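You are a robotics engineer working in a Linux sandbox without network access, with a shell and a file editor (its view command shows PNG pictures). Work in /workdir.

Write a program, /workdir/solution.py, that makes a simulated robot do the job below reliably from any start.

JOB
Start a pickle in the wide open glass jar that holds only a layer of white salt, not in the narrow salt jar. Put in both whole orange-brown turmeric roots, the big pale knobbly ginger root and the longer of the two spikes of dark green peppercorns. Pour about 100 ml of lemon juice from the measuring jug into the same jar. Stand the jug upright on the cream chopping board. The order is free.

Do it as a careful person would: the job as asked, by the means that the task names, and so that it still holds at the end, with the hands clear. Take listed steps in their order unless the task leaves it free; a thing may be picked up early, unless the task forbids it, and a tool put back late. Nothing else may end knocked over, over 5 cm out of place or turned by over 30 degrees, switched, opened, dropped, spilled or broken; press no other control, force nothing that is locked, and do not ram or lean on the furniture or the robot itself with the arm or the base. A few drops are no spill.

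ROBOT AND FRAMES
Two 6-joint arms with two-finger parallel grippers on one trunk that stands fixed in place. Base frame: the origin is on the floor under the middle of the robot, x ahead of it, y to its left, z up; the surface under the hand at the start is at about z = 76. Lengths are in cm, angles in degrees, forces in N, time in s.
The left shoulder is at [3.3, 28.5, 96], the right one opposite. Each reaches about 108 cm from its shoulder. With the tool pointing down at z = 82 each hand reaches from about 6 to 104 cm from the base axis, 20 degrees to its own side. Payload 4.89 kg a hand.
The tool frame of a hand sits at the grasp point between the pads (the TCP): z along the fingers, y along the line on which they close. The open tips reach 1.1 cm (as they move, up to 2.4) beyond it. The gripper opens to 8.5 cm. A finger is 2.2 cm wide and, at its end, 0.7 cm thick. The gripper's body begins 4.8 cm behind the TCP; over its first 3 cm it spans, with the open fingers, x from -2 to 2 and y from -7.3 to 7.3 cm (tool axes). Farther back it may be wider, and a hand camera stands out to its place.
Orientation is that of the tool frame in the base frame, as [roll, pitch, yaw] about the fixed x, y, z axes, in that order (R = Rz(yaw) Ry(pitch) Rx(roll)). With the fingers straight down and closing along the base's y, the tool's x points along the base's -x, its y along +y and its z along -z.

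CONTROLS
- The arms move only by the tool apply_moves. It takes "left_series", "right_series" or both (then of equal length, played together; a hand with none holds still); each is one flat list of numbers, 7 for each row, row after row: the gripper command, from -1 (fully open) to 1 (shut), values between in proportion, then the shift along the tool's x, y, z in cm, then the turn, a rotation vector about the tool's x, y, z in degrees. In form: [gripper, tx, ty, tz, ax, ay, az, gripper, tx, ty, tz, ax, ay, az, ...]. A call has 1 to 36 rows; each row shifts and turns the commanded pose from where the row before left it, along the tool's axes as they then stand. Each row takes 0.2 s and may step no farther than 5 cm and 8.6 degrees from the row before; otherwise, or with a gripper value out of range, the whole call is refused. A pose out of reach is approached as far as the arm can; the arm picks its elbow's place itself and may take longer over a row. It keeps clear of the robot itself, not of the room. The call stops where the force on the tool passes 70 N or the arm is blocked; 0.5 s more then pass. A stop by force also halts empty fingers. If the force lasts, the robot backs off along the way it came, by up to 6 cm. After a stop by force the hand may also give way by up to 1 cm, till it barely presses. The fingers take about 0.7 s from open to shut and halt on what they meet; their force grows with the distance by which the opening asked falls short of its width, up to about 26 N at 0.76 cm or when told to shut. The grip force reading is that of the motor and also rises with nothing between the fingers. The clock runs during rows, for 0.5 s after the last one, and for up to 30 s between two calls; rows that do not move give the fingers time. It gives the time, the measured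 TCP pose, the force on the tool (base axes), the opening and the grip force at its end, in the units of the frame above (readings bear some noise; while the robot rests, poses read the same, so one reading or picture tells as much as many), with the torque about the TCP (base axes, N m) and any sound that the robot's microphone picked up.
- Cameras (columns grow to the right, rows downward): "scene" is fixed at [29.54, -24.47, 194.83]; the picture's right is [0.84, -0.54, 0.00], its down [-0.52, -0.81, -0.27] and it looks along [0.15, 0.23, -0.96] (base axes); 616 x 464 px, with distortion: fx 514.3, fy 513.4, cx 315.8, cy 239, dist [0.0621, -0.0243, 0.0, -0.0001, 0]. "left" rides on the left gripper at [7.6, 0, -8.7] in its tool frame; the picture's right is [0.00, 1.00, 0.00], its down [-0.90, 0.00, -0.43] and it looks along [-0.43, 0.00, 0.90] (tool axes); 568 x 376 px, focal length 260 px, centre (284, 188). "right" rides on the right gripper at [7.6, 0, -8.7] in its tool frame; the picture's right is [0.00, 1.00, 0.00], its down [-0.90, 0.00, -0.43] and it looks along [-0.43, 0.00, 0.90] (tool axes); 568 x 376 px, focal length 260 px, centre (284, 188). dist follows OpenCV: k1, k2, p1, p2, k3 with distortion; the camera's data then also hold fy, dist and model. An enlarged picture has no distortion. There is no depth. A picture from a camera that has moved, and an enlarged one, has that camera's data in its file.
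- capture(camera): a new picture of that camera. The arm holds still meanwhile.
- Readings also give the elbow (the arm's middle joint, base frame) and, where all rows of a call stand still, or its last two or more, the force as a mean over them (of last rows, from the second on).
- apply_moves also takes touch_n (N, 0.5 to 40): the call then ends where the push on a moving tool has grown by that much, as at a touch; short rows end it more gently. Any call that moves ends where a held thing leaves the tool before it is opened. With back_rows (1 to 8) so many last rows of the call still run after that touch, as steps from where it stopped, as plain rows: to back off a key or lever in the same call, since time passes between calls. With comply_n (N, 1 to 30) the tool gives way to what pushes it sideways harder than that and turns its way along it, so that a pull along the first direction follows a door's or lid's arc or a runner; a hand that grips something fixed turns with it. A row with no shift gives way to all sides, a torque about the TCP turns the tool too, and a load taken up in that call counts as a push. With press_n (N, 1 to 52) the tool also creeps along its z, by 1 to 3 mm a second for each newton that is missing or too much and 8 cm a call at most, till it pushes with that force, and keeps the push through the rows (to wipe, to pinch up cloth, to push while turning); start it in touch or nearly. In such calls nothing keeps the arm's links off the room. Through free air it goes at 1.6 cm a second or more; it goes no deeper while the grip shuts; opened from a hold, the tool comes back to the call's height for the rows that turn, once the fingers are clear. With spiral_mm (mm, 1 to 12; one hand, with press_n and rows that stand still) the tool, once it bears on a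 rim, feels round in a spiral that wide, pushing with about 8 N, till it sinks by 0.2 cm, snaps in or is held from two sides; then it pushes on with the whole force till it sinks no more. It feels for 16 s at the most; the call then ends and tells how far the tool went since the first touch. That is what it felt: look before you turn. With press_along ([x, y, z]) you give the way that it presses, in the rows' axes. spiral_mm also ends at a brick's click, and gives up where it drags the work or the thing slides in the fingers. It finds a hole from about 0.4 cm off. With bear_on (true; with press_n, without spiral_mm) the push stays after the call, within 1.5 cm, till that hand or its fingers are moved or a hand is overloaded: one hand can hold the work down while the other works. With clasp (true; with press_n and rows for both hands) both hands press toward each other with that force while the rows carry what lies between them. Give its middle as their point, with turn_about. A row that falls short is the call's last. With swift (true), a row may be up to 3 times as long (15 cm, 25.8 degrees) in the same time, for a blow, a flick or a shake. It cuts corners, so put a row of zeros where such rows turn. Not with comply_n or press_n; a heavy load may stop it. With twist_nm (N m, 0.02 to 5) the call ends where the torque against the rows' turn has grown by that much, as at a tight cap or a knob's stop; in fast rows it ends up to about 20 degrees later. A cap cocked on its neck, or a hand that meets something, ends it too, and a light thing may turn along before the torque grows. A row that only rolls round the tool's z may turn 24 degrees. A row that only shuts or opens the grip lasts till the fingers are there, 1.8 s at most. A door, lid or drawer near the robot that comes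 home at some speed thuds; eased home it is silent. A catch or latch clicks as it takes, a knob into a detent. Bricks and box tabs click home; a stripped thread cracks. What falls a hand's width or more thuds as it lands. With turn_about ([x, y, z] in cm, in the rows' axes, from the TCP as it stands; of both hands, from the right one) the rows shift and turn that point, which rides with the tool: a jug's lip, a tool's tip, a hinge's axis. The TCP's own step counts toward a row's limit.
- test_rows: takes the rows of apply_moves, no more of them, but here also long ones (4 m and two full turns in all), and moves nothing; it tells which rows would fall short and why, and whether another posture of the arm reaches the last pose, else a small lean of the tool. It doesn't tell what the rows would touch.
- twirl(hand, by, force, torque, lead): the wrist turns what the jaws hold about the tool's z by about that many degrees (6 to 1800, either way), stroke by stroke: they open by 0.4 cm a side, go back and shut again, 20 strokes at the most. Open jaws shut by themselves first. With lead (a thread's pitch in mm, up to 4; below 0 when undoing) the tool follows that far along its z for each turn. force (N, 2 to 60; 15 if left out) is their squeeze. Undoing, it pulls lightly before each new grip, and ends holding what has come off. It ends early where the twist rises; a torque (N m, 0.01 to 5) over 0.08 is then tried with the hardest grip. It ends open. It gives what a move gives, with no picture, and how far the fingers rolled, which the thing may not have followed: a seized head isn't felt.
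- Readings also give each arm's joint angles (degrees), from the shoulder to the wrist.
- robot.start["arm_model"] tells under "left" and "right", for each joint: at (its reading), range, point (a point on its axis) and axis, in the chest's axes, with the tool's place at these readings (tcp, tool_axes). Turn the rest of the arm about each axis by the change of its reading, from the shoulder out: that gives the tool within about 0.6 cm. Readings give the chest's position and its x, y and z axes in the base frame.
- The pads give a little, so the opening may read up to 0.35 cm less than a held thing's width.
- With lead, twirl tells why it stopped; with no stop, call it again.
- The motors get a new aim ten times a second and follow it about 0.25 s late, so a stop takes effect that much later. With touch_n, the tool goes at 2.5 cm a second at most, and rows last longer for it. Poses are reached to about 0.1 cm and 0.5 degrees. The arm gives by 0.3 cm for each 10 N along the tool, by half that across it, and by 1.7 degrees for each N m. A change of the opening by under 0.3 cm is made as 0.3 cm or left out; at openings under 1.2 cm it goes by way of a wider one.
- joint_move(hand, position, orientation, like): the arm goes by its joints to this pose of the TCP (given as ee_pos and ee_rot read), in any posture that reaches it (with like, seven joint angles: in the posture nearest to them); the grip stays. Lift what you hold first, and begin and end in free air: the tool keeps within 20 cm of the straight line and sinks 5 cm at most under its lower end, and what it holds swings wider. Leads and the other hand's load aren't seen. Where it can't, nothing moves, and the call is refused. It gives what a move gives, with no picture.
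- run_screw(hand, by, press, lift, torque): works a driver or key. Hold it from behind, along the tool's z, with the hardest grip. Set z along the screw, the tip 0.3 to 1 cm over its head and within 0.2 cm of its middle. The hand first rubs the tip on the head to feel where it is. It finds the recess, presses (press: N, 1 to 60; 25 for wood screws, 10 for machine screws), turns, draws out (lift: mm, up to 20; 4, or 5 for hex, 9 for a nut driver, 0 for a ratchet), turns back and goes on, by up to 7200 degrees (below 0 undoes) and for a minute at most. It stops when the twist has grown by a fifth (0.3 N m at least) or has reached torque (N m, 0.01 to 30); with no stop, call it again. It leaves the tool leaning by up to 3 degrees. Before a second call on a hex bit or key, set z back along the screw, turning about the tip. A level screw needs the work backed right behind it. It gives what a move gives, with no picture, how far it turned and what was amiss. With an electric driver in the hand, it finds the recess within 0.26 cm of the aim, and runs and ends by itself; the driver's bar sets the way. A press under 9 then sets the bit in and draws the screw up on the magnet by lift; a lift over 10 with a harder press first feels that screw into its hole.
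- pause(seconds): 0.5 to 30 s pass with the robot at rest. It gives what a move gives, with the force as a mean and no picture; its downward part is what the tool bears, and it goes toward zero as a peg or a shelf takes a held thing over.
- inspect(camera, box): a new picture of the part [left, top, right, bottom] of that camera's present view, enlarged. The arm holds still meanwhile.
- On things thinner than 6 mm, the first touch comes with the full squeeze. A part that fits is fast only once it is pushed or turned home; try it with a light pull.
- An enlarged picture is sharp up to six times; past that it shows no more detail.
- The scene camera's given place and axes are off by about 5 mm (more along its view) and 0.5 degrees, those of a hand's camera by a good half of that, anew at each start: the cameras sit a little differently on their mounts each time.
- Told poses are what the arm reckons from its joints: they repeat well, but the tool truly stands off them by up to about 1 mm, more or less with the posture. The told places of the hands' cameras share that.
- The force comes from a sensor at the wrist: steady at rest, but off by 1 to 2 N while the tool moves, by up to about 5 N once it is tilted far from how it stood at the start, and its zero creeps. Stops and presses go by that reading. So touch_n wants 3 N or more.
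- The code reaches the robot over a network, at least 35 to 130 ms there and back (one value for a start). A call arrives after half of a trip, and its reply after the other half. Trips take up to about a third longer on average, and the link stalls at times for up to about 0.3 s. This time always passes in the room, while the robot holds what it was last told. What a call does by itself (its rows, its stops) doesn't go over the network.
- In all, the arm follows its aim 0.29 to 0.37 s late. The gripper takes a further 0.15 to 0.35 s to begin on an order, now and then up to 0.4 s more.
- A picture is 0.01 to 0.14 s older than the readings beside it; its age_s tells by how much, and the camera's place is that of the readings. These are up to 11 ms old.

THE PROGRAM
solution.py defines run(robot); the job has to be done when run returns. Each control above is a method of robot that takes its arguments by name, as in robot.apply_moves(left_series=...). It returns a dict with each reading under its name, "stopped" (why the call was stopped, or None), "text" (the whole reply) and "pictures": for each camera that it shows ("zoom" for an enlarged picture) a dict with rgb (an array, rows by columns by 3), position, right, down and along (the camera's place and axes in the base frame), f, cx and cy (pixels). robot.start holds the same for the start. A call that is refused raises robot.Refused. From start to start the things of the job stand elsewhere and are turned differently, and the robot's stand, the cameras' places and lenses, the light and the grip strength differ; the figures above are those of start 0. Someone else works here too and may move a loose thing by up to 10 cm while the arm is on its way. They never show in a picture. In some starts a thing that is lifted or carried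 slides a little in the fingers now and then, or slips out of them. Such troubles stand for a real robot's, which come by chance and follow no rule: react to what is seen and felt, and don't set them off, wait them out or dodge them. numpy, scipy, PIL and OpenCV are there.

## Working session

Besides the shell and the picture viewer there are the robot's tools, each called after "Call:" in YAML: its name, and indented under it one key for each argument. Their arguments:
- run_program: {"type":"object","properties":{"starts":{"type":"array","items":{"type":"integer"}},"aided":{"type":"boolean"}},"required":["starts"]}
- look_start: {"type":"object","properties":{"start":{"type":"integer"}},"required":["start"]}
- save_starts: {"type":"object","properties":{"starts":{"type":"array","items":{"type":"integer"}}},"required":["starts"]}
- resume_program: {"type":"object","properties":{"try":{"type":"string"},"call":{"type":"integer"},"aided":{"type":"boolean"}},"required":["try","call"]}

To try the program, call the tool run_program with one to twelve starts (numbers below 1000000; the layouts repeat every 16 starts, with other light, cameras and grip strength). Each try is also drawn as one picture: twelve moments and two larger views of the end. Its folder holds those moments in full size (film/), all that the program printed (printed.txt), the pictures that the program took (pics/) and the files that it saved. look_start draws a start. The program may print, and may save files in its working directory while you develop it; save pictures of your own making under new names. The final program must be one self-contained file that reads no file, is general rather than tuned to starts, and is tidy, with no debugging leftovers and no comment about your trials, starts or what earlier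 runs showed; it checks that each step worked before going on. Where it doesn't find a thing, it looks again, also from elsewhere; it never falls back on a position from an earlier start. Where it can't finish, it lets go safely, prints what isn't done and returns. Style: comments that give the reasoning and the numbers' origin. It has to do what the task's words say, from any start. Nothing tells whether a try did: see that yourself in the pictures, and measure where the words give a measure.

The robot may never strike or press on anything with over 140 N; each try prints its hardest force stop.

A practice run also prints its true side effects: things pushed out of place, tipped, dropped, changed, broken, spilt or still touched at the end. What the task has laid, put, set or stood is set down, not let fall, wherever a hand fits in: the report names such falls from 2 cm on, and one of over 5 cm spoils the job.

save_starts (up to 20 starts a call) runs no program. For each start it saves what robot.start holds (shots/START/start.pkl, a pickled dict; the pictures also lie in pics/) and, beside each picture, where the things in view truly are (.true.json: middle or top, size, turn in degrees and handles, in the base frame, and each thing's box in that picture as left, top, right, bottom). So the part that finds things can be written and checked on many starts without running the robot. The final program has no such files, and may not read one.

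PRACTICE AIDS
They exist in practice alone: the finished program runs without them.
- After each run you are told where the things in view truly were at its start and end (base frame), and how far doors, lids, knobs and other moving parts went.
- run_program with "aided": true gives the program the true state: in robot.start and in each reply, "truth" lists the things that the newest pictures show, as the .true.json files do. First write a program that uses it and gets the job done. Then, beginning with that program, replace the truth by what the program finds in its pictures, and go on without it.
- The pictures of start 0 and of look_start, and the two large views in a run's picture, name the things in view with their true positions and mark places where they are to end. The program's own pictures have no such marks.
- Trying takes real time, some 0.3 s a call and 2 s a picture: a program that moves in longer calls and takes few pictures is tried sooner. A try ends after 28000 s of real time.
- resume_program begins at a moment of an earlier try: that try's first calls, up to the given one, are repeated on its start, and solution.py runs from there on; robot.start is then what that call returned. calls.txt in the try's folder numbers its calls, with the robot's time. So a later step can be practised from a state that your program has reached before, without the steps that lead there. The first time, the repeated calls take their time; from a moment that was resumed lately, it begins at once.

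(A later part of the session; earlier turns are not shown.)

```bash
cd /workdir/dev; ls -la; cat mk.sh; cat p1_head.py p2_kin.py
```

```text
total 148
drwxr-xr-x 2 agent agent  4096 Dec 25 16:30 .
drwxr-xr-x 9 agent agent  4096 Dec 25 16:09 ..
-rw-r--r-- 1 agent agent  3887 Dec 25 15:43 base.py
-rw-r--r-- 1 agent agent  1075 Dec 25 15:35 e1.py
-rw-r--r-- 1 agent agent  1251 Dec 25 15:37 e2.py
-rw-r--r-- 1 agent agent  1791 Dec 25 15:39 e3.py
-rw-r--r-- 1 agent agent  1135 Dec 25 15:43 e4.py
-rw-r--r-- 1 agent agent  1778 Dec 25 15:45 e5.py
-rw-r--r-- 1 agent agent   609 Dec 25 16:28 inhand.py
-rw-r--r-- 1 agent agent   538 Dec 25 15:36 kin_test.py
-rw-r--r-- 1 agent agent   853 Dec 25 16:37 lib.py
-rw-r--r-- 1 agent agent   174 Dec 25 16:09 mk.sh
-rw-r--r-- 1 agent agent   560 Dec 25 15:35 mont.py
-rw-r--r-- 1 agent agent  1209 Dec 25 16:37 p1_head.py
-rw-r--r-- 1 agent agent  9655 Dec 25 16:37 p2_kin.py
-rw-r--r-- 1 agent agent  9164 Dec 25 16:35 p3_vis.py
-rw-r--r-- 1 agent agent  7400 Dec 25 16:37 p4_glass.py
-rw-r--r-- 1 agent agent 10818 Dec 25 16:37 p5_plan.py
-rw-r--r-- 1 agent agent  4813 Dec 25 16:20 p6_arms.py
-rw-r--r-- 1 agent agent  9282 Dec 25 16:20 p7_job.py
-rw-r--r-- 1 agent agent  1469 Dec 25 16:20 pourtest.py
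-rw-r--r-- 1 agent agent   918 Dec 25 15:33 sheet.py
-rw-r--r-- 1 agent agent  2964 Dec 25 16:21 shim.py
-rw-r--r-- 1 agent agent  1028 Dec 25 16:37 t.py
-rw-r--r-- 1 agent agent  1396 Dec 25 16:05 tv.py
-rw-r--r-- 1 agent agent   796 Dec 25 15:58 vis0.py
-rw-r--r-- 1 agent agent   646 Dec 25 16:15 vm.py
cd /workdir; cat dev/p1_head.py dev/p2_kin.py dev/p3_vis.py dev/p4_glass.py dev/p5_plan.py dev/p6_arms.py dev/p7_job.py "$@" > solution.py; python3 -m py_compile solution.py
"""Start a pickle: roots and pepper spike into the wide jar, 100 ml of juice after them,
then the jug onto the chopping board.

Lengths are in cm, angles in degrees. One arm works while the other is parked. The scene
camera tells roughly where things are; the working hand's camera measures each of them
again just before it is touched, since it may have been moved in the meantime.
"""
from dataclasses import dataclass
from itertools import product

import cv2
import numpy as np
from scipy.optimize import least_squares
from scipy.spatial.transform import Rotation

# ------------------------------------------------------------------ sizes of the things
# Measured on side views of the things. Heights count from a thing's own foot.

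TABLE = 76.0
BOARD_TOP = TABLE + 0.8
BOARD_SIZE = (24.3, 13.1)
JAR_RADIUS, JAR_MOUTH, JAR_RIM = 6.05, 5.05, TABLE + 15.2   # outside, inside the neck, top
JUG_FLOOR, JUG_RIM, JUG_RADIUS = 0.3, 11.5, 4.8
JUG_LIP, JUG_HANDLE = 5.6, 8.2      # from the axis to the spout's tip and the handle's back
THICKNESS = {"turmeric": 1.7, "spike": 1.2, "ginger": 2.9}

WANTED_ML = 100.0


class Trouble(Exception):
    """A step did not work; the text says what was seen or felt."""


# ------------------------------------------------------------------------------- poses
# A pose is [x, y, z, lean x, lean y, yaw]. The yaw is the heading of the tool's -x (away
# from its camera) with the fingers down; the lean then swings the fingers toward that
# level direction. Such poses interpolate linearly, and a held jug stays upright at lean 0.

UP = np.array([0.0, 0.0, 1.0])
FINGERS_DOWN = np.diag([-1.0, 1.0, -1.0])


def heading(angle):
    return np.stack([np.cos(np.radians(angle)), np.sin(np.radians(angle))], -1)


def bearing(vector):
    return np.degrees(np.arctan2(vector[1], vector[0]))


def wrap(angle):
    return (angle + 180.0) % 360.0 - 180.0


def apart(a, b):
    return np.linalg.norm(np.asarray(a)[..., :2] - np.asarray(b)[..., :2], axis=-1)


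def make_pose(xy, z, yaw, lean=(0.0, 0.0)):
    return np.array([xy[0], xy[1], z, lean[0], lean[1], yaw], float)


def raised(pose, by):
    return pose + [0, 0, by, 0, 0, 0]


def at_height(xy, z):
    return np.concatenate([xy, np.broadcast_to(z, np.shape(xy)[:-1])[..., None]], -1)


def axes_of(poses):
    """The tool's axes, as columns, for one pose or many."""
    zero = np.zeros_like(poses[..., 5])
    lean = Rotation.from_rotvec(np.stack([poses[..., 4], -poses[..., 3], zero], -1), degrees=True)
    yaw = Rotation.from_rotvec(np.stack([zero, zero, poses[..., 5]], -1), degrees=True)
    return (lean * yaw).as_matrix() @ FINGERS_DOWN


def pose_from(position, axes):
    z = axes[:, 2]
    lean = z[:2] / max(np.hypot(*z[:2]), 1e-9) * np.degrees(np.arccos(np.clip(-z[2], -1, 1)))
    back = Rotation.from_rotvec([-lean[1], lean[0], 0], degrees=True).apply(-axes[:, 0])
    return make_pose(position, position[2], bearing(back), lean)


def to_base(poses, points):
    """Points given in the tool's frame, in the base frame."""
    return points @ np.swapaxes(axes_of(poses), -1, -2) + poses[..., None, :3]


def to_tool(pose, points):
    return (points - pose[:3]) @ axes_of(pose)


def along_path(waypoints, step, turn, eased=False):
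    """Poses from the first waypoint to the last, at most step cm and turn degrees apart."""
    waypoints = np.array(waypoints)
    waypoints[:, 5] = np.unwrap(waypoints[:, 5], period=360)
    change = np.diff(waypoints, axis=0)
    turned = np.linalg.norm(change[:, 3:5], axis=1) + np.abs(change[:, 5])
    cost = np.maximum(np.linalg.norm(change[:, :3], axis=1) / step, turned / turn) + 1e-6
    marks = np.concatenate([[0], np.cumsum(cost)])
    ramp = np.array([0.1, 0.3, 0.5, 0.7, 0.9] if eased else [])     # a second up to speed
    cruise = np.ones(max(int(np.ceil(marks[-1] - 2 * ramp.sum())), 1))
    done = np.cumsum(np.concatenate([[0], ramp, cruise, ramp[::-1]]))
    return np.stack([np.interp(done / done[-1] * marks[-1], marks, w) for w in waypoints.T], 1)


# ---------------------------------------------------------------------- reach and room
# Link lengths and joint ranges are those of robot.start["arm_model"]. The left arm is the
# mirror image of the right one.

HANDS = ("left", "right")
SHOULDER = {"left": np.array([6.0, 42.0, 96.0]), "right": np.array([6.0, -42.0, 96.0])}
UPPER_ARM, FOREARM, WRIST_SIDE, WRIST_LINK, HAND_LENGTH = 42.5, 39.2, 13.4, 10.0, 24.2
# The ranges less a margin, which also keeps off the stretched elbow and the straight wrist.
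JOINT_LOW = np.array([-100, -70, 8, -55, 12, -170])
JOINT_HIGH = np.array([120, 100, 155, 262, 168, 170])
PARKED = {"left": make_pose((30, 54), 118, 0), "right": make_pose((30, -54), 118, 0)}
LINK_RADIUS = 6.0


def solve_arm(hand, poses):
    """Joint angles (NaN out of reach) and points along the arm, from the shoulder out."""
    mirror = np.array([1, -1 if hand == "left" else 1, 1])
    axes = axes_of(poses)
    x, z = axes[..., 0] * mirror, axes[..., 2] * mirror
    wrist = (poses[:, :3] - SHOULDER[hand]) * mirror - HAND_LENGTH * z

    def dot(a, b):
        return np.sum(a * b, -1)

    with np.errstate(invalid="ignore"):
        q1 = np.arctan2(wrist[:, 1], wrist[:, 0]) - np.arcsin(WRIST_SIDE / apart(wrist, [0, 0]))
        out = at_height(heading(np.degrees(q1)), 0.0)
        side = np.cross(UP, out)
        pitch = np.arctan2(-dot(z, out), -z[:, 2])
        link = out * np.cos(pitch)[:, None] - UP * np.sin(pitch)[:, None]
        end = wrist - WRIST_LINK * link - WRIST_SIDE * side
        q3 = np.arccos((dot(end, end) - UPPER_ARM ** 2 - FOREARM ** 2) / (2 * UPPER_ARM * FOREARM))
    q2 = (np.arctan2(dot(end, out), end[:, 2])
          - np.arctan2(FOREARM * np.sin(q3), UPPER_ARM + FOREARM * np.cos(q3)))
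    q5 = np.arccos(np.clip(dot(z, side), -1, 1))
    q6 = np.arctan2(dot(np.cross(x, link), z), -dot(link, x))
    elbow = UPPER_ARM * (out * np.sin(q2)[:, None] + UP * np.cos(q2)[:, None])
    points = [elbow * k + WRIST_SIDE * side for k in np.linspace(0, 1, 5)]
    points += [elbow + (end - elbow) * k for k in np.linspace(0, 1, 5)]
    points += [end + WRIST_SIDE * side, wrist]
    return (np.degrees(np.stack([q1, q2, q3, q2 + q3 - pitch, q5, q6], 1)),
            np.stack(points, 1) * mirror + SHOULDER[hand])


def joint_slack(joints):
    """Degrees left to the nearest limit, pose by pose; negative out of reach."""
    return np.nan_to_num(np.minimum(joints - JOINT_LOW, JOINT_HIGH - joints).min(1), nan=-90.0)


def slack(hand, *poses):
    return joint_slack(solve_arm(hand, np.array(poses))[0]).min()


def lean_out(hand, pose):
    """The pose with the fingers leant away from the shoulder as far as the reach needs."""
    outward = heading(bearing(pose[:3] - SHOULDER[hand]))
    tries = pose + np.arange(0, 45, 5)[:, None] * [0, 0, 0, *outward, 0]
    bent = np.nan_to_num(solve_arm(hand, tries)[0][:, 2]) > JOINT_LOW[2] + 15
    return tries[np.argmax(bent)]


def fingertip(gap):
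    """How far the tips reach beyond the TCP: they swing forward as they close."""
    return np.interp(gap, [2.0, 3.5, 5.5, 8.5], [2.4, 2.3, 2.0, 1.1])


def hand_points(gap):
    """Points on the gripper's outline in the tool frame (measured with the other camera)."""
    half, tip = gap / 2, fingertip(gap)
    corners = np.array([[1.1, half + 0.7, tip], [1.1, half + 1.4, tip - 0.8],
                        [1.2, half + 1.4, tip - 4.0], [1.4, half + 3.1, tip - 4.9],
                        [1.2, 6.3 + 0.2 * half, tip - 9.3]])
    finger = np.concatenate([np.linspace(a, b, 4) for a, b in zip(corners, corners[1:])])
    rings = [at_height(3.9 * heading(np.arange(0, 360, 45)), z) for z in (-10, -14, -18)]
    boxes = [[x, y, z] for y in (-1.7, 1.7)
             for x, z in ((-5.6, -8.3), (-5.6, -12.3), (6.3, -9.3), (8.8, -8.2), (10, -10.6))]
    palm = [[x, y, -4.8] for x in (-2, 2) for y in (-2, 0, 2)]
    return np.concatenate([finger * [i, j, 1] for i in (-1, 1) for j in (-1, 1)]
                          + rings + [boxes, palm])


def room(hand, poses, carried, obstacles):
    """Pose by pose, the least distance of the arm and of what it carries (points in the
    tool frame) from the obstacles (upright cylinders: x, y, radius, top) and the robot."""
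    links = np.nan_to_num(solve_arm(hand, poses)[1])
    moving = to_base(poses, carried)
    points = np.concatenate([moving, links[:, 7:]], 1)
    radius = np.repeat([0.0, LINK_RADIUS], [moving.shape[1], links.shape[1] - 7])
    least = links[:, 7:, 2].min(1) - LINK_RADIUS - TABLE - 3     # low things lie about
    for x, y, size, top in obstacles:
        aside, above = apart(points, [x, y]) - size, points[..., 2] - top
        distance = np.where((aside > 0) & (above > 0), np.hypot(aside, above),
                            np.maximum(aside, above))
        least = np.minimum(least, (distance - radius).min(1))
    other = HANDS[hand == "left"]
    idle = np.concatenate([solve_arm(other, PARKED[other][None])[1][0],
                           to_base(PARKED[other], np.outer([0, -8, -16], UP))])
    to_idle = np.linalg.norm(points[:, ::3, None] - idle, axis=-1).min((1, 2)) - 2.5 * LINK_RADIUS
    to_own = np.linalg.norm(moving[:, ::2, None] - links[:, None, :10], axis=-1).min((1, 2))
    to_trunk = moving[..., 0].min(1) - 12.0
    return np.min([least, to_idle, to_own - LINK_RADIUS, to_trunk], axis=0)


def find_route(hand, start, goal, carried, obstacles, upright=False):
    """Waypoints of a free way from start to goal, or None. It is tried straight, then
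    higher up, then round the side; the wrist turns whichever way its range allows."""
    across = np.array([*heading(bearing(goal - start) + 90), 0, 0, 0, 0])
    turn = wrap(goal[5] - start[5])
    for side, rise, spin in product((0, 8, -8, 16, -16, 26, -26), (None, 0, 7, 14),
                                    (turn, turn - np.copysign(360, turn))):
        end = np.append(goal[:5], start[5] + spin)
        middle = (start + end) / 2 + side * across
        between = [middle]
        if rise is not None:
            height = max(start[2], end[2]) + rise
            between = [raised(p, height - p[2]) for p in (start, middle, end)]
        route = [start, *(p if upright else lean_out(hand, p) for p in between), end]
        poses = along_path(route, 2.5, 8.0)
        joints = solve_arm(hand, poses)[0]
        spare = joint_slack(joints)
        if spare.min() < min(0, spare[0]) or not np.abs(np.diff(joints, axis=0)).max() < 25:
            continue
        # 3 cm of room on the way; near the ends no more than the ends have themselves.
        free = room(hand, poses, carried, obstacles)
        near = [f - 0.3 + 0.15 * np.linalg.norm(poses[:, :3] - p[:3], axis=1)
                for f, p in ((free[0], start), (free[-1], end))]
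        if np.all(free >= np.minimum(3.0, np.minimum(*near))):
            return route
    return None
```

```bash
cd /workdir/dev; cat p3_vis.py
```

```text
# ------------------------------------------------------------------------------ seeing

YELLOW, RED, LIGHT = 0, 1, 2


class View:
    """A picture as three tints: log G/B (yellow), log R/G (red) and log G (light).

    The tints count from white. The cloth's red checks serve as the reference, which takes
    out the light and the camera's colour cast: they are 0.42 redder than white, 0.04 less
    yellow and 0.65 darker. What is out of sight or behind the fingers reads NaN.
    """

    def __init__(self, picture, hidden=()):
        self.camera = picture
        self.position = np.asarray(picture["position"], float)
        self.rgb = picture["rgb"].astype(np.float32)
        red, green, blue = cv2.split(np.log(cv2.GaussianBlur(self.rgb, (0, 0), 0.7) + 4))
        self.tints = np.dstack([green - blue, red - green, green])
        pinkness = red - 2 * green + blue
        checks = (pinkness > 0.27) & (pinkness < 0.8) & (green > 3.2)
        if checks.mean() > 0.01:
            self.tints -= np.median(self.tints[checks], axis=0) - np.float32([-0.04, 0.42, -0.65])
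        blind = np.zeros(green.shape, np.uint8)
        for points in hidden:
            cv2.fillConvexPoly(blind, cv2.convexHull(self.pixels(points).astype(np.int32)), 1)
        self.tints[blind > 0] = np.nan

    def pixels(self, points):
        camera, offset = self.camera, points - self.position
        depth = np.maximum(offset @ camera["along"], 0.5)
        x, y = offset @ camera["right"] / depth, offset @ camera["down"] / depth
        if camera.get("dist") is not None:
            k1, k2, p1, p2, k3 = camera["dist"]
            r2 = np.minimum(x * x + y * y, 1.5)
            k = 1 + r2 * (k1 + r2 * (k2 + r2 * k3))
            x, y = (x * k + 2 * p1 * x * y + p2 * (r2 + 2 * x * x),
                    y * k + 2 * p2 * x * y + p1 * (r2 + 2 * y * y))
        return np.stack([camera["f"] * x + camera["cx"],
                         camera.get("fy", camera["f"]) * y + camera["cy"]], -1)

    def sample(self, points):
        """The tints at a two-dimensional array of points."""
        where = (self.pixels(points) - 0.5).astype(np.float32)
        return cv2.remap(self.tints, where, None, cv2.INTER_LINEAR, borderValue=(np.nan,) * 3)

    def slide(self, xy, z_from, z_to):
        """Where the line of sight through a point passes another height."""
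        eye = self.position
        return eye[:2] + (xy - eye[:2]) * (eye[2] - z_to) / (eye[2] - z_from)


class Chart:
    """A view redrawn as seen from straight above, true to scale at one height."""

    def __init__(self, view, z, centre, half, cell):
        steps = np.arange(-half, half + cell / 2, cell)
        self.xy = np.stack(np.meshgrid(steps, steps, indexing="ij"), -1) + centre[:2]
        self.cell = cell
        self.yellow, self.red, self.light = cv2.split(view.sample(at_height(self.xy, z)))
        self.seen = np.isfinite(self.light)
        self.checks = (self.red - self.yellow > 0.27) & (self.red - self.yellow < 0.8)

    def disc(self, diameter):
        size = 2 * max(round(diameter / self.cell / 2), 1) + 1
        return cv2.getStructuringElement(cv2.MORPH_ELLIPSE, (size, size))

    def morph(self, mask, operation, diameter):
        return cv2.morphologyEx(mask.astype(np.uint8), operation, self.disc(diameter)) > 0

    def dip(self, values, width):
        """How far values lie under their surroundings, in patches up to a width."""
        values = np.where(self.seen, values, np.float32(-9))
        return cv2.morphologyEx(values, cv2.MORPH_BLACKHAT, self.disc(width)) * self.seen

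    def blobs(self, mask, smallest, largest):
        """The connected patches of a mask whose area in cm^2 lies in a range."""
        count, labels, stats, _ = cv2.connectedComponentsWithStats(mask.astype(np.uint8))
        return [labels == i for i in range(1, count)
                if smallest < stats[i, cv2.CC_STAT_AREA] * self.cell ** 2 < largest]

    def halo(self, blob, width):
        return self.morph(blob, cv2.MORPH_DILATE, 2 * width) & ~blob


@dataclass
class Board:
    centre: np.ndarray
    yaw: float

    def covers(self, xy, margin=0.0):
        local = (xy - self.centre) @ heading(np.array([self.yaw, self.yaw + 90])).T
        return np.all(np.abs(local) < np.array(BOARD_SIZE) / 2 + margin, axis=-1)


@dataclass
class Solid:
    """A root or the spike, lying: its area as seen from above and what it lies on."""
    kind: str
    points: np.ndarray
    thick: np.ndarray       # which of the points belong to the body, not to a thin shoot
    floor: float

    @property
    def centre(self):
        return self.points.mean(0)


def find_board(view, centre, half):
    """Match a pale rectangle with cloth round it; hidden parts count neither way."""
    chart = Chart(view, BOARD_TOP, centre, half + 15, 0.25)
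    pale = (chart.red < 0.1) & (chart.red > -0.2) & (chart.light > -0.8) & (chart.yellow < 0.36)
    pale &= (chart.yellow > 0.07) | chart.morph(pale, cv2.MORPH_OPEN, 6.0)
    vote = pale.astype(np.float32) - chart.checks
    steps = np.arange(-15, 15.1, chart.cell)
    grid = np.stack(np.meshgrid(steps, steps, indexing="ij"), -1)

    def match(yaw):
        board = Board(np.zeros(2), yaw)
        inside, out_to = board.covers(grid), board.covers(grid, 1.5)
        score = cv2.filter2D(vote, -1, (2.0 * inside - out_to) / inside.sum(),
                             borderType=cv2.BORDER_CONSTANT)
        return score.max(), yaw, np.argmax(score)

    rough = max(map(match, range(0, 180, 6)))[1]
    score, yaw, index = max(map(match, range(rough - 4, rough + 5)))
    return Board(chart.xy.reshape(-1, 2)[index], yaw) if score > 0.4 else None


# Area in cm^2 and length in cm. The short spike is 4 cm long, the wanted one 9 cm.
SOLID_SIZE = {"turmeric": (3.5, 14, 3.5, 7.5), "spike": (3.5, 17, 6.3, 12),
              "ginger": (22, 58, 8.5, 14)}


def find_solids(view, kind, centre, half, board, cell):
    """The things of a kind that lie on the cloth or the board, nearest to centre first."""
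    height = TABLE + THICKNESS[kind] / 2
    chart = Chart(view, height, centre, half + 6, cell)
    yellow, red, light = chart.yellow, chart.red, chart.light
    on_board = board.covers(view.slide(chart.xy, height, BOARD_TOP), 0.3) if board else ~chart.seen
    if kind == "turmeric":
        mask = (yellow > 0.33) & (red > 0.17)
    elif kind == "spike":
        mask = (chart.dip(light - yellow, 2.6) > 0.5) & (red < 0.14) & (yellow > 0.08)
    else:
        mask = (yellow > 0.11) & (yellow < 0.45) & (red < 0.2) & (~on_board | (red > 0.06))
    mask = chart.morph(chart.morph(mask, cv2.MORPH_CLOSE, 0.4), cv2.MORPH_OPEN, 0.4)
    smallest, largest, shortest, longest = SOLID_SIZE[kind]
    found = []
    for blob in chart.blobs(mask, smallest, largest):
        points = chart.xy[blob]
        length = 2 * cv2.minEnclosingCircle(points.astype(np.float32))[1]
        # Pickles, slices in dishes and the floor have like colours, but no cloth round them.
        around = chart.halo(blob, 2.0)
        on_table = np.mean((chart.checks | on_board)[around]) > 0.3
        if shortest < length < longest and on_table and chart.seen[chart.halo(blob, 0.3)].all():
            floor = BOARD_TOP if np.mean(on_board[blob]) > 0.4 else TABLE
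            thick = chart.morph(blob, cv2.MORPH_OPEN, 0.65 * THICKNESS[kind])[blob]
            found.append(Solid(kind, view.slide(points, height, height + floor - TABLE), thick, floor))
    return sorted(found, key=lambda solid: apart(solid.centre, centre))


def find_juice(view, centre, half):
    """Rough places of the jug, from the pale yellow disc in it (lemons are far yellower)."""
    chart = Chart(view, TABLE + 5, centre, half + 6, 0.25)
    mask = (chart.yellow > 0.3) & (chart.yellow < 0.65) & (chart.red < 0.15) & (chart.light > -0.6)
    blobs = chart.blobs(chart.morph(mask, cv2.MORPH_OPEN, 3.0), 20, 110)
    return [chart.xy[blob].mean(0) for blob in sorted(blobs, key=np.sum, reverse=True)]


def find_salt(view, centre, half, board):
    """Rough places of jars with salt, the widest white patch first."""
    chart = Chart(view, TABLE + 1, centre, half + 6, 0.25)
    white = (np.abs(chart.red) < 0.09) & (np.abs(chart.yellow) < 0.08) & (chart.light > -0.6)
    if board:
        white &= ~board.covers(chart.xy, 1.0)
    solid = chart.morph(chart.morph(white, cv2.MORPH_CLOSE, 0.6), cv2.MORPH_OPEN, 4.0)
    blobs = [blob for blob in chart.blobs(solid, 20, 120)
             if np.mean(chart.checks[chart.halo(blob, 3.0)]) > 0.15]
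    return [chart.xy[blob].mean(0) for blob in sorted(blobs, key=np.sum, reverse=True)]


def find_pickle_jars(view, centre, half):
    """Tall bystanders, by their orange lid or yellow filling, as cylinders to keep off."""
    chart = Chart(view, TABLE + 11, centre, half + 10, 0.25)
    mask = chart.morph(chart.morph(chart.yellow > 0.7, cv2.MORPH_CLOSE, 1.0), cv2.MORPH_OPEN, 3.0)
    cylinders = []
    for blob in chart.blobs(mask, 25, 400):
        middle, radius = cv2.minEnclosingCircle(chart.xy[blob].astype(np.float32))
        cylinders.append((*middle, radius + 1.0, TABLE + (21 if radius > 5.5 else 15)))
    return cylinders
```

```bash
cd /workdir/dev; cat p4_glass.py p5_plan.py
```

```text
# ---------------------------------------------------------------------- seeing the glass
# Glass hardly shows, but a rim is a thin dark line, clearest in the red channel, in which
# the cloth's pattern is faint.

JAR_RING, JUG_RING = 5.1, 4.68      # radii of those lines
AROUND = np.arange(-180, 180, 4.0)
OUTWARD = at_height(heading(AROUND), 0.0)


def jug_outline(angle):
    """The radius of the jug's rim by the angle from its spout."""
    return JUG_RING * (1 + 0.205 * np.exp(-(wrap(angle) / 17.5) ** 2))


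def juice_radius(level):
    """The jug's inside is a cone; this one agrees with all five marks on its side."""
    return 3.88 + 0.052 * level


def juice_volume(level):
    return np.pi * (juice_radius(level) ** 3 - juice_radius(JUG_FLOOR) ** 3) / (3 * 0.052)


def jug_axes(spout, tilt=0.0):
    """The jug's own axes: x toward the spout, z up along it."""
    return Rotation.from_euler("yz", [tilt, spout], degrees=True).as_matrix()


@dataclass
class Jug:
    foot: np.ndarray        # the middle of its underside
    axes: np.ndarray
    millilitres: float = None

    def at(self, points):
        return self.foot + np.asarray(points) @ self.axes.T


def line_votes(chart):
    return np.minimum(chart.dip(chart.red + chart.light, 0.6) / 0.3, 1)


def find_ring(view, z, radius, near, half):
    """The middle of a dark ring at a height, or None. A part of it may be hidden.

    Votes just inside and outside the ring count against it, so grainy salt scores nothing.
    """
    chart = Chart(view, z, near, half + radius + 1, 0.07)
    steps = np.arange(-round((radius + 0.8) / chart.cell), round((radius + 0.8) / chart.cell) + 1)
    off = np.abs(np.hypot(*np.meshgrid(steps, steps)) * chart.cell - radius)
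    ring, beside = (band / band.sum() for band in (off < 0.12, (off > 0.3) & (off < 0.6)))
    score = cv2.filter2D(line_votes(chart), -1, ring - beside, borderType=cv2.BORDER_CONSTANT)
    in_sight = cv2.filter2D(np.float32(chart.seen), -1, ring, borderType=cv2.BORDER_CONSTANT)
    score *= (apart(chart.xy, near) < half) / np.maximum(in_sight, 0.6)
    best = np.unravel_index(np.argmax(score), score.shape)
    return chart.xy[best] if score[best] > 0.15 else None


def trace(view, points, outward, reach, edge=False):
    """Search across a curve for a dark line or, with edge, for where the yellow ends.

    Returns the points found and how clear each is (0 where the search is out of sight).
    """
    steps = np.arange(-reach - 0.3, reach + 0.3, 0.02)
    across = points[:, None] + steps[:, None] * outward[:, None]
    tints = cv2.blur(view.sample(across), (3, 1))
    if edge:
        response = (tints[:, 10:-20] - tints[:, 20:-10])[..., YELLOW]
    else:
        red = cv2.blur(tints[..., RED] + tints[..., LIGHT], (7, 1))
        response = np.minimum(red[:, :-30], red[:, 30:]) - red[:, 15:-15]
    response = np.nan_to_num(response)
    return across[np.arange(len(points)), response.argmax(1) + 15], response.max(1)


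def find_jar(view, near, half):
    """The wide jar's rim as (x, y, radius), or None. No other rim here is as wide and high.
    The radius is left free: a camera that sits too high or too low makes it seem to differ."""
    centre = find_ring(view, JAR_RIM, JAR_RING, near, half)
    if centre is None:
        return None
    points, clear = trace(view, at_height(centre, JAR_RIM) + JAR_RING * OUTWARD, OUTWARD, 0.3)
    points = points[clear > 0.08]
    fit = least_squares(lambda p: np.append(apart(points, p) - p[2], p[2] - JAR_RING),
                        [*centre, JAR_RING], loss="cauchy", f_scale=0.05)
    NOTE('find_jar',len(points),np.sum(np.abs(fit.fun) < 0.08),fit.x)
    return fit.x if np.sum(np.abs(fit.fun) < 0.08) > 0.4 * len(AROUND) else None


def find_jug(view, near, half, floor):
    """The standing jug, or None. Its spout is where the rim leaves the ring, and opposite
    to that the handle's bend shows as a dark patch 7.6 cm from the axis."""
    centre = find_ring(view, floor + JUG_RIM, JUG_RING, near, half)
    if centre is None:
        return None
    chart = Chart(view, floor + JUG_RIM, centre, 10, 0.07)
    votes = cv2.GaussianBlur(line_votes(chart), (0, 0), 1.5)
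    shifts = np.array(list(product(np.arange(-0.3, 0.35, 0.1), repeat=2)))
    bend = np.array([[-7.6, y, JUG_RIM - 1.3] for y in np.linspace(-0.8, 0.8, 8)])
    model = np.concatenate([jug_outline(AROUND)[:, None] * OUTWARD + JUG_RIM * UP, bend])

    def match(spout):
        points = Jug(at_height(centre, floor), jug_axes(spout)).at(model)
        seen_at = view.slide(points[:, :2], points[:, 2:], floor + JUG_RIM) + shifts[:, None]
        cells = np.round((seen_at - chart.xy[0, 0]) / chart.cell).astype(int)
        scores = votes[tuple(np.clip(cells, 0, len(votes) - 1).T)].sum(0)
        return scores.max(), spout, np.argmax(scores)

    _, spout, shift = max(map(match, AROUND))
    return measure_jug(view, Jug(at_height(centre + shifts[shift], floor), jug_axes(spout)))


def measure_jug(view, guess, held=False):
    """Fit the jug's place, tilt and filling to its rim and the juice's edge, or None.

    Only the part of the edge that is seen through the mouth counts, as the wall bends the
    light. The guess steadies the fit: a standing jug is upright, a held one is clamped.
    The unknowns are the shift of the rim's middle, the turn about it and the juice's level.
    """
    doubt = np.array([0.4, 0.4, 0.4, 2, 2, 2] if held else [2, 2, 0.3, 0.05, 0.05, 20])

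    def moved(p):
        axes = Rotation.from_rotvec(p[3:6], degrees=True).as_matrix() @ guess.axes
        return Jug(guess.at(JUG_RIM * UP) + p[:3] - JUG_RIM * axes[:, 2], axes, juice_volume(p[6]))

    def in_rim_plane(jug, points):
        eye = (view.position - jug.at(JUG_RIM * UP)) @ jug.axes
        rays = (points - view.position) @ jug.axes
        return (eye - rays * eye[2] / rays[:, 2:])[:, :2]

    def trace_juice(jug, level, reach):
        ring = jug.at(level * UP) + juice_radius(level) * OUTWARD
        points, clear = trace(view, ring, OUTWARD, reach, edge=True)
        return points, clear * (apart(in_rim_plane(jug, ring), [0, 0]) < JUG_RING - 0.5)

    def misfit(p, rim, edge):
        jug = moved(p)
        rim, middle = in_rim_plane(jug, rim), jug.at(p[6] * UP)
        off = np.concatenate([
            apart(rim, [0, 0]) - jug_outline(bearing(rim.T)),
            apart(view.slide(edge[:, :2], edge[:, 2:], middle[2]), middle) - juice_radius(p[6])])
        return np.concatenate([np.arctan(off / 0.1), p[:6] / doubt])    # strays count little

    p = np.zeros(7)
    p[6] = max(np.arange(0.6, 10.6, 0.2), key=lambda level: trace_juice(guess, level, 0.1)[1].sum())
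    for reach in (0.9 if held else 0.4, 0.4, 0.2):
        jug = moved(p)
        outline = jug.at(jug_outline(AROUND)[:, None] * OUTWARD + JUG_RIM * UP)
        rim, rim_clear = trace(view, outline, OUTWARD @ jug.axes.T, reach)
        edge, edge_clear = trace_juice(jug, p[6], reach)
        rim, edge = rim[rim_clear > 0.15], edge[edge_clear > 0.12]
        fit = least_squares(misfit, p, args=(rim, edge))
        p = fit.x
    close = np.abs(fit.fun[:-6]) < 0.7
    NOTE('measure_jug',held,len(rim),close[:len(rim)].sum(),len(edge),close[len(rim):].sum(),p,juice_volume(p[6]),rim=rim,edge=edge)
    enough = close[:len(rim)].sum() >= (18 if held else 32) and close[len(rim):].sum() >= 10
    return moved(p) if enough else None

# ---------------------------------------------------------------------------- planning


def look_pose(hand, point, yaw, distance):
    """The tool pointing at a point from a distance: the camera then has it over the fingers."""
    outward = heading(bearing(point - SHOULDER[hand]))
    tries = make_pose(point, point[2], yaw) + np.arange(0, 55, 5)[:, None] * [0, 0, 0, *outward, 0]
    tries[:, :3] -= distance * axes_of(tries)[:, :, 2]
    return tries[np.argmax(np.nan_to_num(solve_arm(hand, tries)[0][:, 2]) > JOINT_LOW[2] + 12)]


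def pinches(solid):
    """Ways to pinch a lying thing from above, as (cost, place, yaw, width), the best first.

    The pads should meet it opposite each other, across its body: pressed between thin tips
    it pops out. Its width should change little just beside them. Long things are taken by
    an end, so that they can hang.
    """
    pad, beside, overhang, found = 22, 4, 6, []          # in strips of 1 mm
    for yaw in range(-180, 180, 10):
        frame = heading(np.array([yaw, yaw + 90]))
        ahead, across = ((solid.points - solid.centre) @ frame.T).T
        strip = np.round((ahead - ahead.min()) * 10).astype(int) + beside + overhang
        sides = np.full((4, strip.max() + beside + 1), -9.0)
        for row, (sign, part) in enumerate(product((1, -1), (slice(None), solid.thick))):
            np.maximum.at(sides[row], strip[part], sign * across[part])
        for first in range(beside, sides.shape[1] - pad - beside + 1, 2):
            under = sides[:, first:first + pad]
            left, body_left, right, body_right = under.max(1)
            width, body = left + right, body_left + body_right
            if width > 6 or body < 0:
                continue
            tail = (first - beside - overhang) / 10
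            middle = ahead.min() + tail + pad / 20
            a, b = (np.flatnonzero(side > side.max() - 0.12) for side in under[::2])
            skew = max(a[0] - b[-1], b[0] - a[-1], 0) / 10 / width
            wider = sides[::2, first - beside:first + pad + beside].max(1).sum() - width
            cost = 3 * skew + 2 * wider + 0.6 * body + 0.9 * min(width - body, 1.2)
            if solid.kind == "turmeric":
                cost += 0.8 * abs(middle)
            else:
                # What sticks out behind the pads could catch on them as the thing is let go.
                cost += 0.6 * abs(tail - (1.0 if solid.kind == "spike" else 0.0))
                cost += 0.7 * max(np.ptp(across) - 2.0, 0)
            found.append((cost, solid.centre + [middle, (left - right) / 2] @ frame, yaw, width))
    return sorted(found, key=lambda pinch: pinch[0])


@dataclass
class Load:
    """What a hand holds: its points in the tool frame and the width between the pads."""
    points: np.ndarray
    width: float

    def with_hand(self, opened=0.0):
        return np.concatenate([hand_points(self.width + opened), self.points])


LET_GO = 1.6    # opening added to drop a thing; more would keep the knuckles out of the jar


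def lowerings(load):
    """Ways to lower a load into the jar, as (cost, lean, TCP from the rim's middle at yaw 0).

    The ginger and the spike are as long as the mouth is wide, so the hand leans back till
    they hang. Only the fingers fit in; they go as deep as 0.8 cm of room to the glass allows.
    """
    shifts = np.array(list(product(np.arange(-6, 2.1, 0.4), np.arange(-3, 3.1, 0.4))))
    found = []
    for lean in (0, 15, 30, 45, 60, 70):
        pose = make_pose((0, 0), 0, 0, (-lean, 0))
        thing, hand = to_base(pose, load.points), to_base(pose, hand_points(load.width + LET_GO))
        play = JAR_MOUTH - apart(thing, -shifts[:, None]).max(1)
        radius = apart(hand, -shifts[:, None])
        over_glass = (radius > JAR_MOUTH - 0.8) & (radius < JAR_RADIUS + 1.0)
        height = np.where(over_glass, 0.8 - hand[:, 2], -np.inf).max(1)
        height = np.maximum(height, TABLE + 5 - JAR_RIM - thing[:, 2].min())   # over the rest
        cost = 3 * np.maximum(1.9 - play, 0) + 0.3 * (height + thing[:, 2].min()) + 0.005 * lean
        best = np.argmin(cost)
        if play[best] > 0.5:
            found.append((cost[best], lean, np.append(shifts[best], height[best])))
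    return sorted(found, key=lambda way: way[0])


def lowering_poses(load, jar, lean, offset, yaw):
    """The pose with the load 3 cm over the rim, and the one at which it is let go."""
    place = jar + offset[:2] @ heading(np.array([yaw, yaw + 90]))
    low = make_pose(place, JAR_RIM + offset[2], yaw, -lean * heading(yaw))
    return raised(low, JAR_RIM + 3 - to_base(low, load.with_hand())[:, 2].min()), low


def plan_lowering(hand, load, jar, obstacles):
    """The best (cost, lean, offset, yaw) that the arm reaches with room to spare, or None."""
    found = []
    for (cost, lean, offset), yaw in product(lowerings(load), range(-180, 180, 15)):
        poses = np.array([look_pose(hand, at_height(jar, JAR_RIM), yaw, 13),
                          *lowering_poses(load, jar, lean, offset, yaw)])
        spare = slack(hand, *poses)
        if spare > 2 and room(hand, poses, load.with_hand(), obstacles).min() > 2.5:
            found.append((cost + 0.06 * max(20 - spare, 0), lean, offset, yaw))
    return min(found, key=lambda way: way[0], default=None)


@dataclass
class Pick:
    hand: str
    hover: np.ndarray
    grasp: np.ndarray
    opening: float
    load: Load


def plan_picks(solid, poses_now, obstacles):
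    """Picks that are within reach and free, the best first. Staying near where a hand is
    counts a little, so that a second look does not upset the choice without need."""
    outline = cv2.convexHull(solid.points.astype(np.float32))[:, 0]
    body = np.concatenate([at_height(outline, solid.floor + share * THICKNESS[solid.kind])
                           for share in (0.2, 0.8)])
    found = []
    for (cost, place, yaw, width), hand, lean in product(pinches(solid)[:80], HANDS, (0, 20)):
        opening = min(max(width + 3.0, 4.5), 8.5)
        grasp = make_pose(place, 0, yaw, lean * heading(yaw))
        grasp[:3] -= (fingertip(width) - 0.6) * at_height(axes_of(grasp)[:2, 2], 0.0)
        grasp[2] = solid.floor + 0.25 - to_base(grasp, hand_points(min(width, 3.0)))[:, 2].min()
        hover = look_pose(hand, grasp[:3], yaw, 9.0)
        spare = slack(hand, hover, grasp)
        if spare < 1:
            continue
        free = room(hand, np.linspace(hover, grasp, 4), hand_points(opening), obstacles).min()
        now = poses_now[hand]
        cost += (0.03 * max(15 - spare, 0) + 0.4 * max(3.5 - free, 0) + 0.02 * lean
                 + min(0.05 * apart(now, hover) + 0.01 * abs(wrap(now[5] - yaw)), 0.5))
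        if free > 0.8:
            found.append((cost, Pick(hand, hover, grasp, opening, Load(to_tool(grasp, body), width))))
    return [pick for _, pick in sorted(found, key=lambda entry: entry[0])]


# Pinched across its handle, the full jug pivots between the pads. So the hand comes from
# above and clamps the handle's back and the wall behind it, which are 4 cm apart. The fingers
# lean with the cone-shaped wall, or the jug would sag by that angle on its way. A hold is the
# hand's pose in the jug's own frame; the camera may be on either side.
HOLDS = [make_pose((-6.3, 0), 10.5, yaw, lean=(4, 0)) for yaw in (90, -90)]
JUG_GAP, JUG_OPENING = 4.0, 6.5
LIP = np.array([JUG_LIP, 0, JUG_RIM])


def hand_on(jug, hold):
    return pose_from(jug.at(hold[:3]), jug.axes @ axes_of(hold))


def jug_in(pose, hold):
    axes = axes_of(pose) @ axes_of(hold).T
    return Jug(pose[:3] - axes @ hold[:3], axes)


def hold_of(jug, pose):
    return pose_from((pose[:3] - jug.foot) @ jug.axes, jug.axes.T @ axes_of(pose))


def jug_load(hold):
    rings = [radius * OUTWARD[::6] + z * UP
             for radius, z in ((4.1, 0), (4.35, 4), (4.6, 8), (JUG_RADIUS, JUG_RIM))]
    return Load(to_tool(hold, np.concatenate([*rings, [LIP, [-JUG_HANDLE, 0, 2]]])), JUG_GAP)


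def kept_at(tilt):
    """The millilitres that stay in the jug at a tilt. The flow dies down while the surface
    still stands 0.6 cm over the lip (from the jug's marks after pours of this duration)."""
    level = np.arange(JUG_FLOOR, JUG_RIM, 0.05) + 0.025
    radius, angle = juice_radius(level), np.radians(tilt)
    shore = JUG_LIP + ((level - JUG_RIM) * np.cos(angle) - 0.6) / np.sin(angle)
    wet = np.arccos(np.clip(shore / radius, -1, 1))
    return np.sum(radius ** 2 * (wet - np.sin(2 * wet) / 2)) * 0.05


def tilt_to_keep(millilitres):
    tilts = np.arange(85.0, 5.0, -1.0)
    return np.interp(millilitres, [kept_at(tilt) for tilt in tilts], tilts)


def pour_pose(jar, spout, hold, tilt):
    """The jug tilted with its lip over the jar's middle, since a thin stream curls 2 cm back
    and a full one leaps as far ahead. The heights keep its belly 1.5 cm over the rim."""
    above = np.interp(tilt, [0, 20, 35, 45, 55, 65, 80], [14, 13, 8, 5.6, 4.2, 3.2, 2.4])
    axes = jug_axes(spout, tilt)
    return hand_on(Jug(at_height(jar, JAR_RIM + above) - axes @ LIP, axes), hold)


def peek_pose(pose):
    """The pose moved back so that the camera, not the jug, is over what the jug was over."""
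    return pose + [*(7 * heading(pose[5])), 1, 0, 0, 0]


def plan_pours(hand, hold, jar, last_tilt, obstacles):
    """Headings of the spout from which the whole pour is in reach, as (cost, heading)."""
    found = []
    for spout in range(-180, 180, 10):
        poses = [pour_pose(jar, spout, hold, tilt) for tilt in np.linspace(0, last_tilt, 9)]
        poses = np.array([peek_pose(poses[0]), *poses])
        joints = solve_arm(hand, poses)[0]
        spare = joint_slack(joints).min()
        if spare > 2 and np.abs(np.diff(joints, axis=0)).max() < 60:
            free = room(hand, poses, jug_load(hold).with_hand(), obstacles).min()
            if free > 2.5:
                found.append((max(25 - spare, 0) + 3 * max(6 - free, 0), spout))
    return sorted(found)


def plan_stands(hand, hold, board, obstacles):
    """Places for the jug on the board's centre line, as (cost, jug), the best first.
    The board's far end has a slot and a red spike on it, so the jug keeps to the middle."""
    outward = heading(board.yaw) * np.sign(heading(board.yaw) @ board.centre)
    carried, found = jug_load(hold).with_hand(JUG_OPENING - JUG_GAP), []
    for shift, spout in product((-2, -3.5, -5, -6.5), range(-180, 180, 15)):
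        jug = Jug(at_height(board.centre + shift * outward, BOARD_TOP), jug_axes(spout))
        pose = hand_on(jug, hold)
        poses = np.array([pose, raised(pose, 6), peek_pose(raised(pose, 6))])
        spare = slack(hand, *poses)
        if spare > 1 and room(hand, poses, carried, obstacles).min() > 2:
            found.append((max(20 - spare, 0) - 2 * shift, jug))
    return sorted(found, key=lambda stand: stand[0])
```

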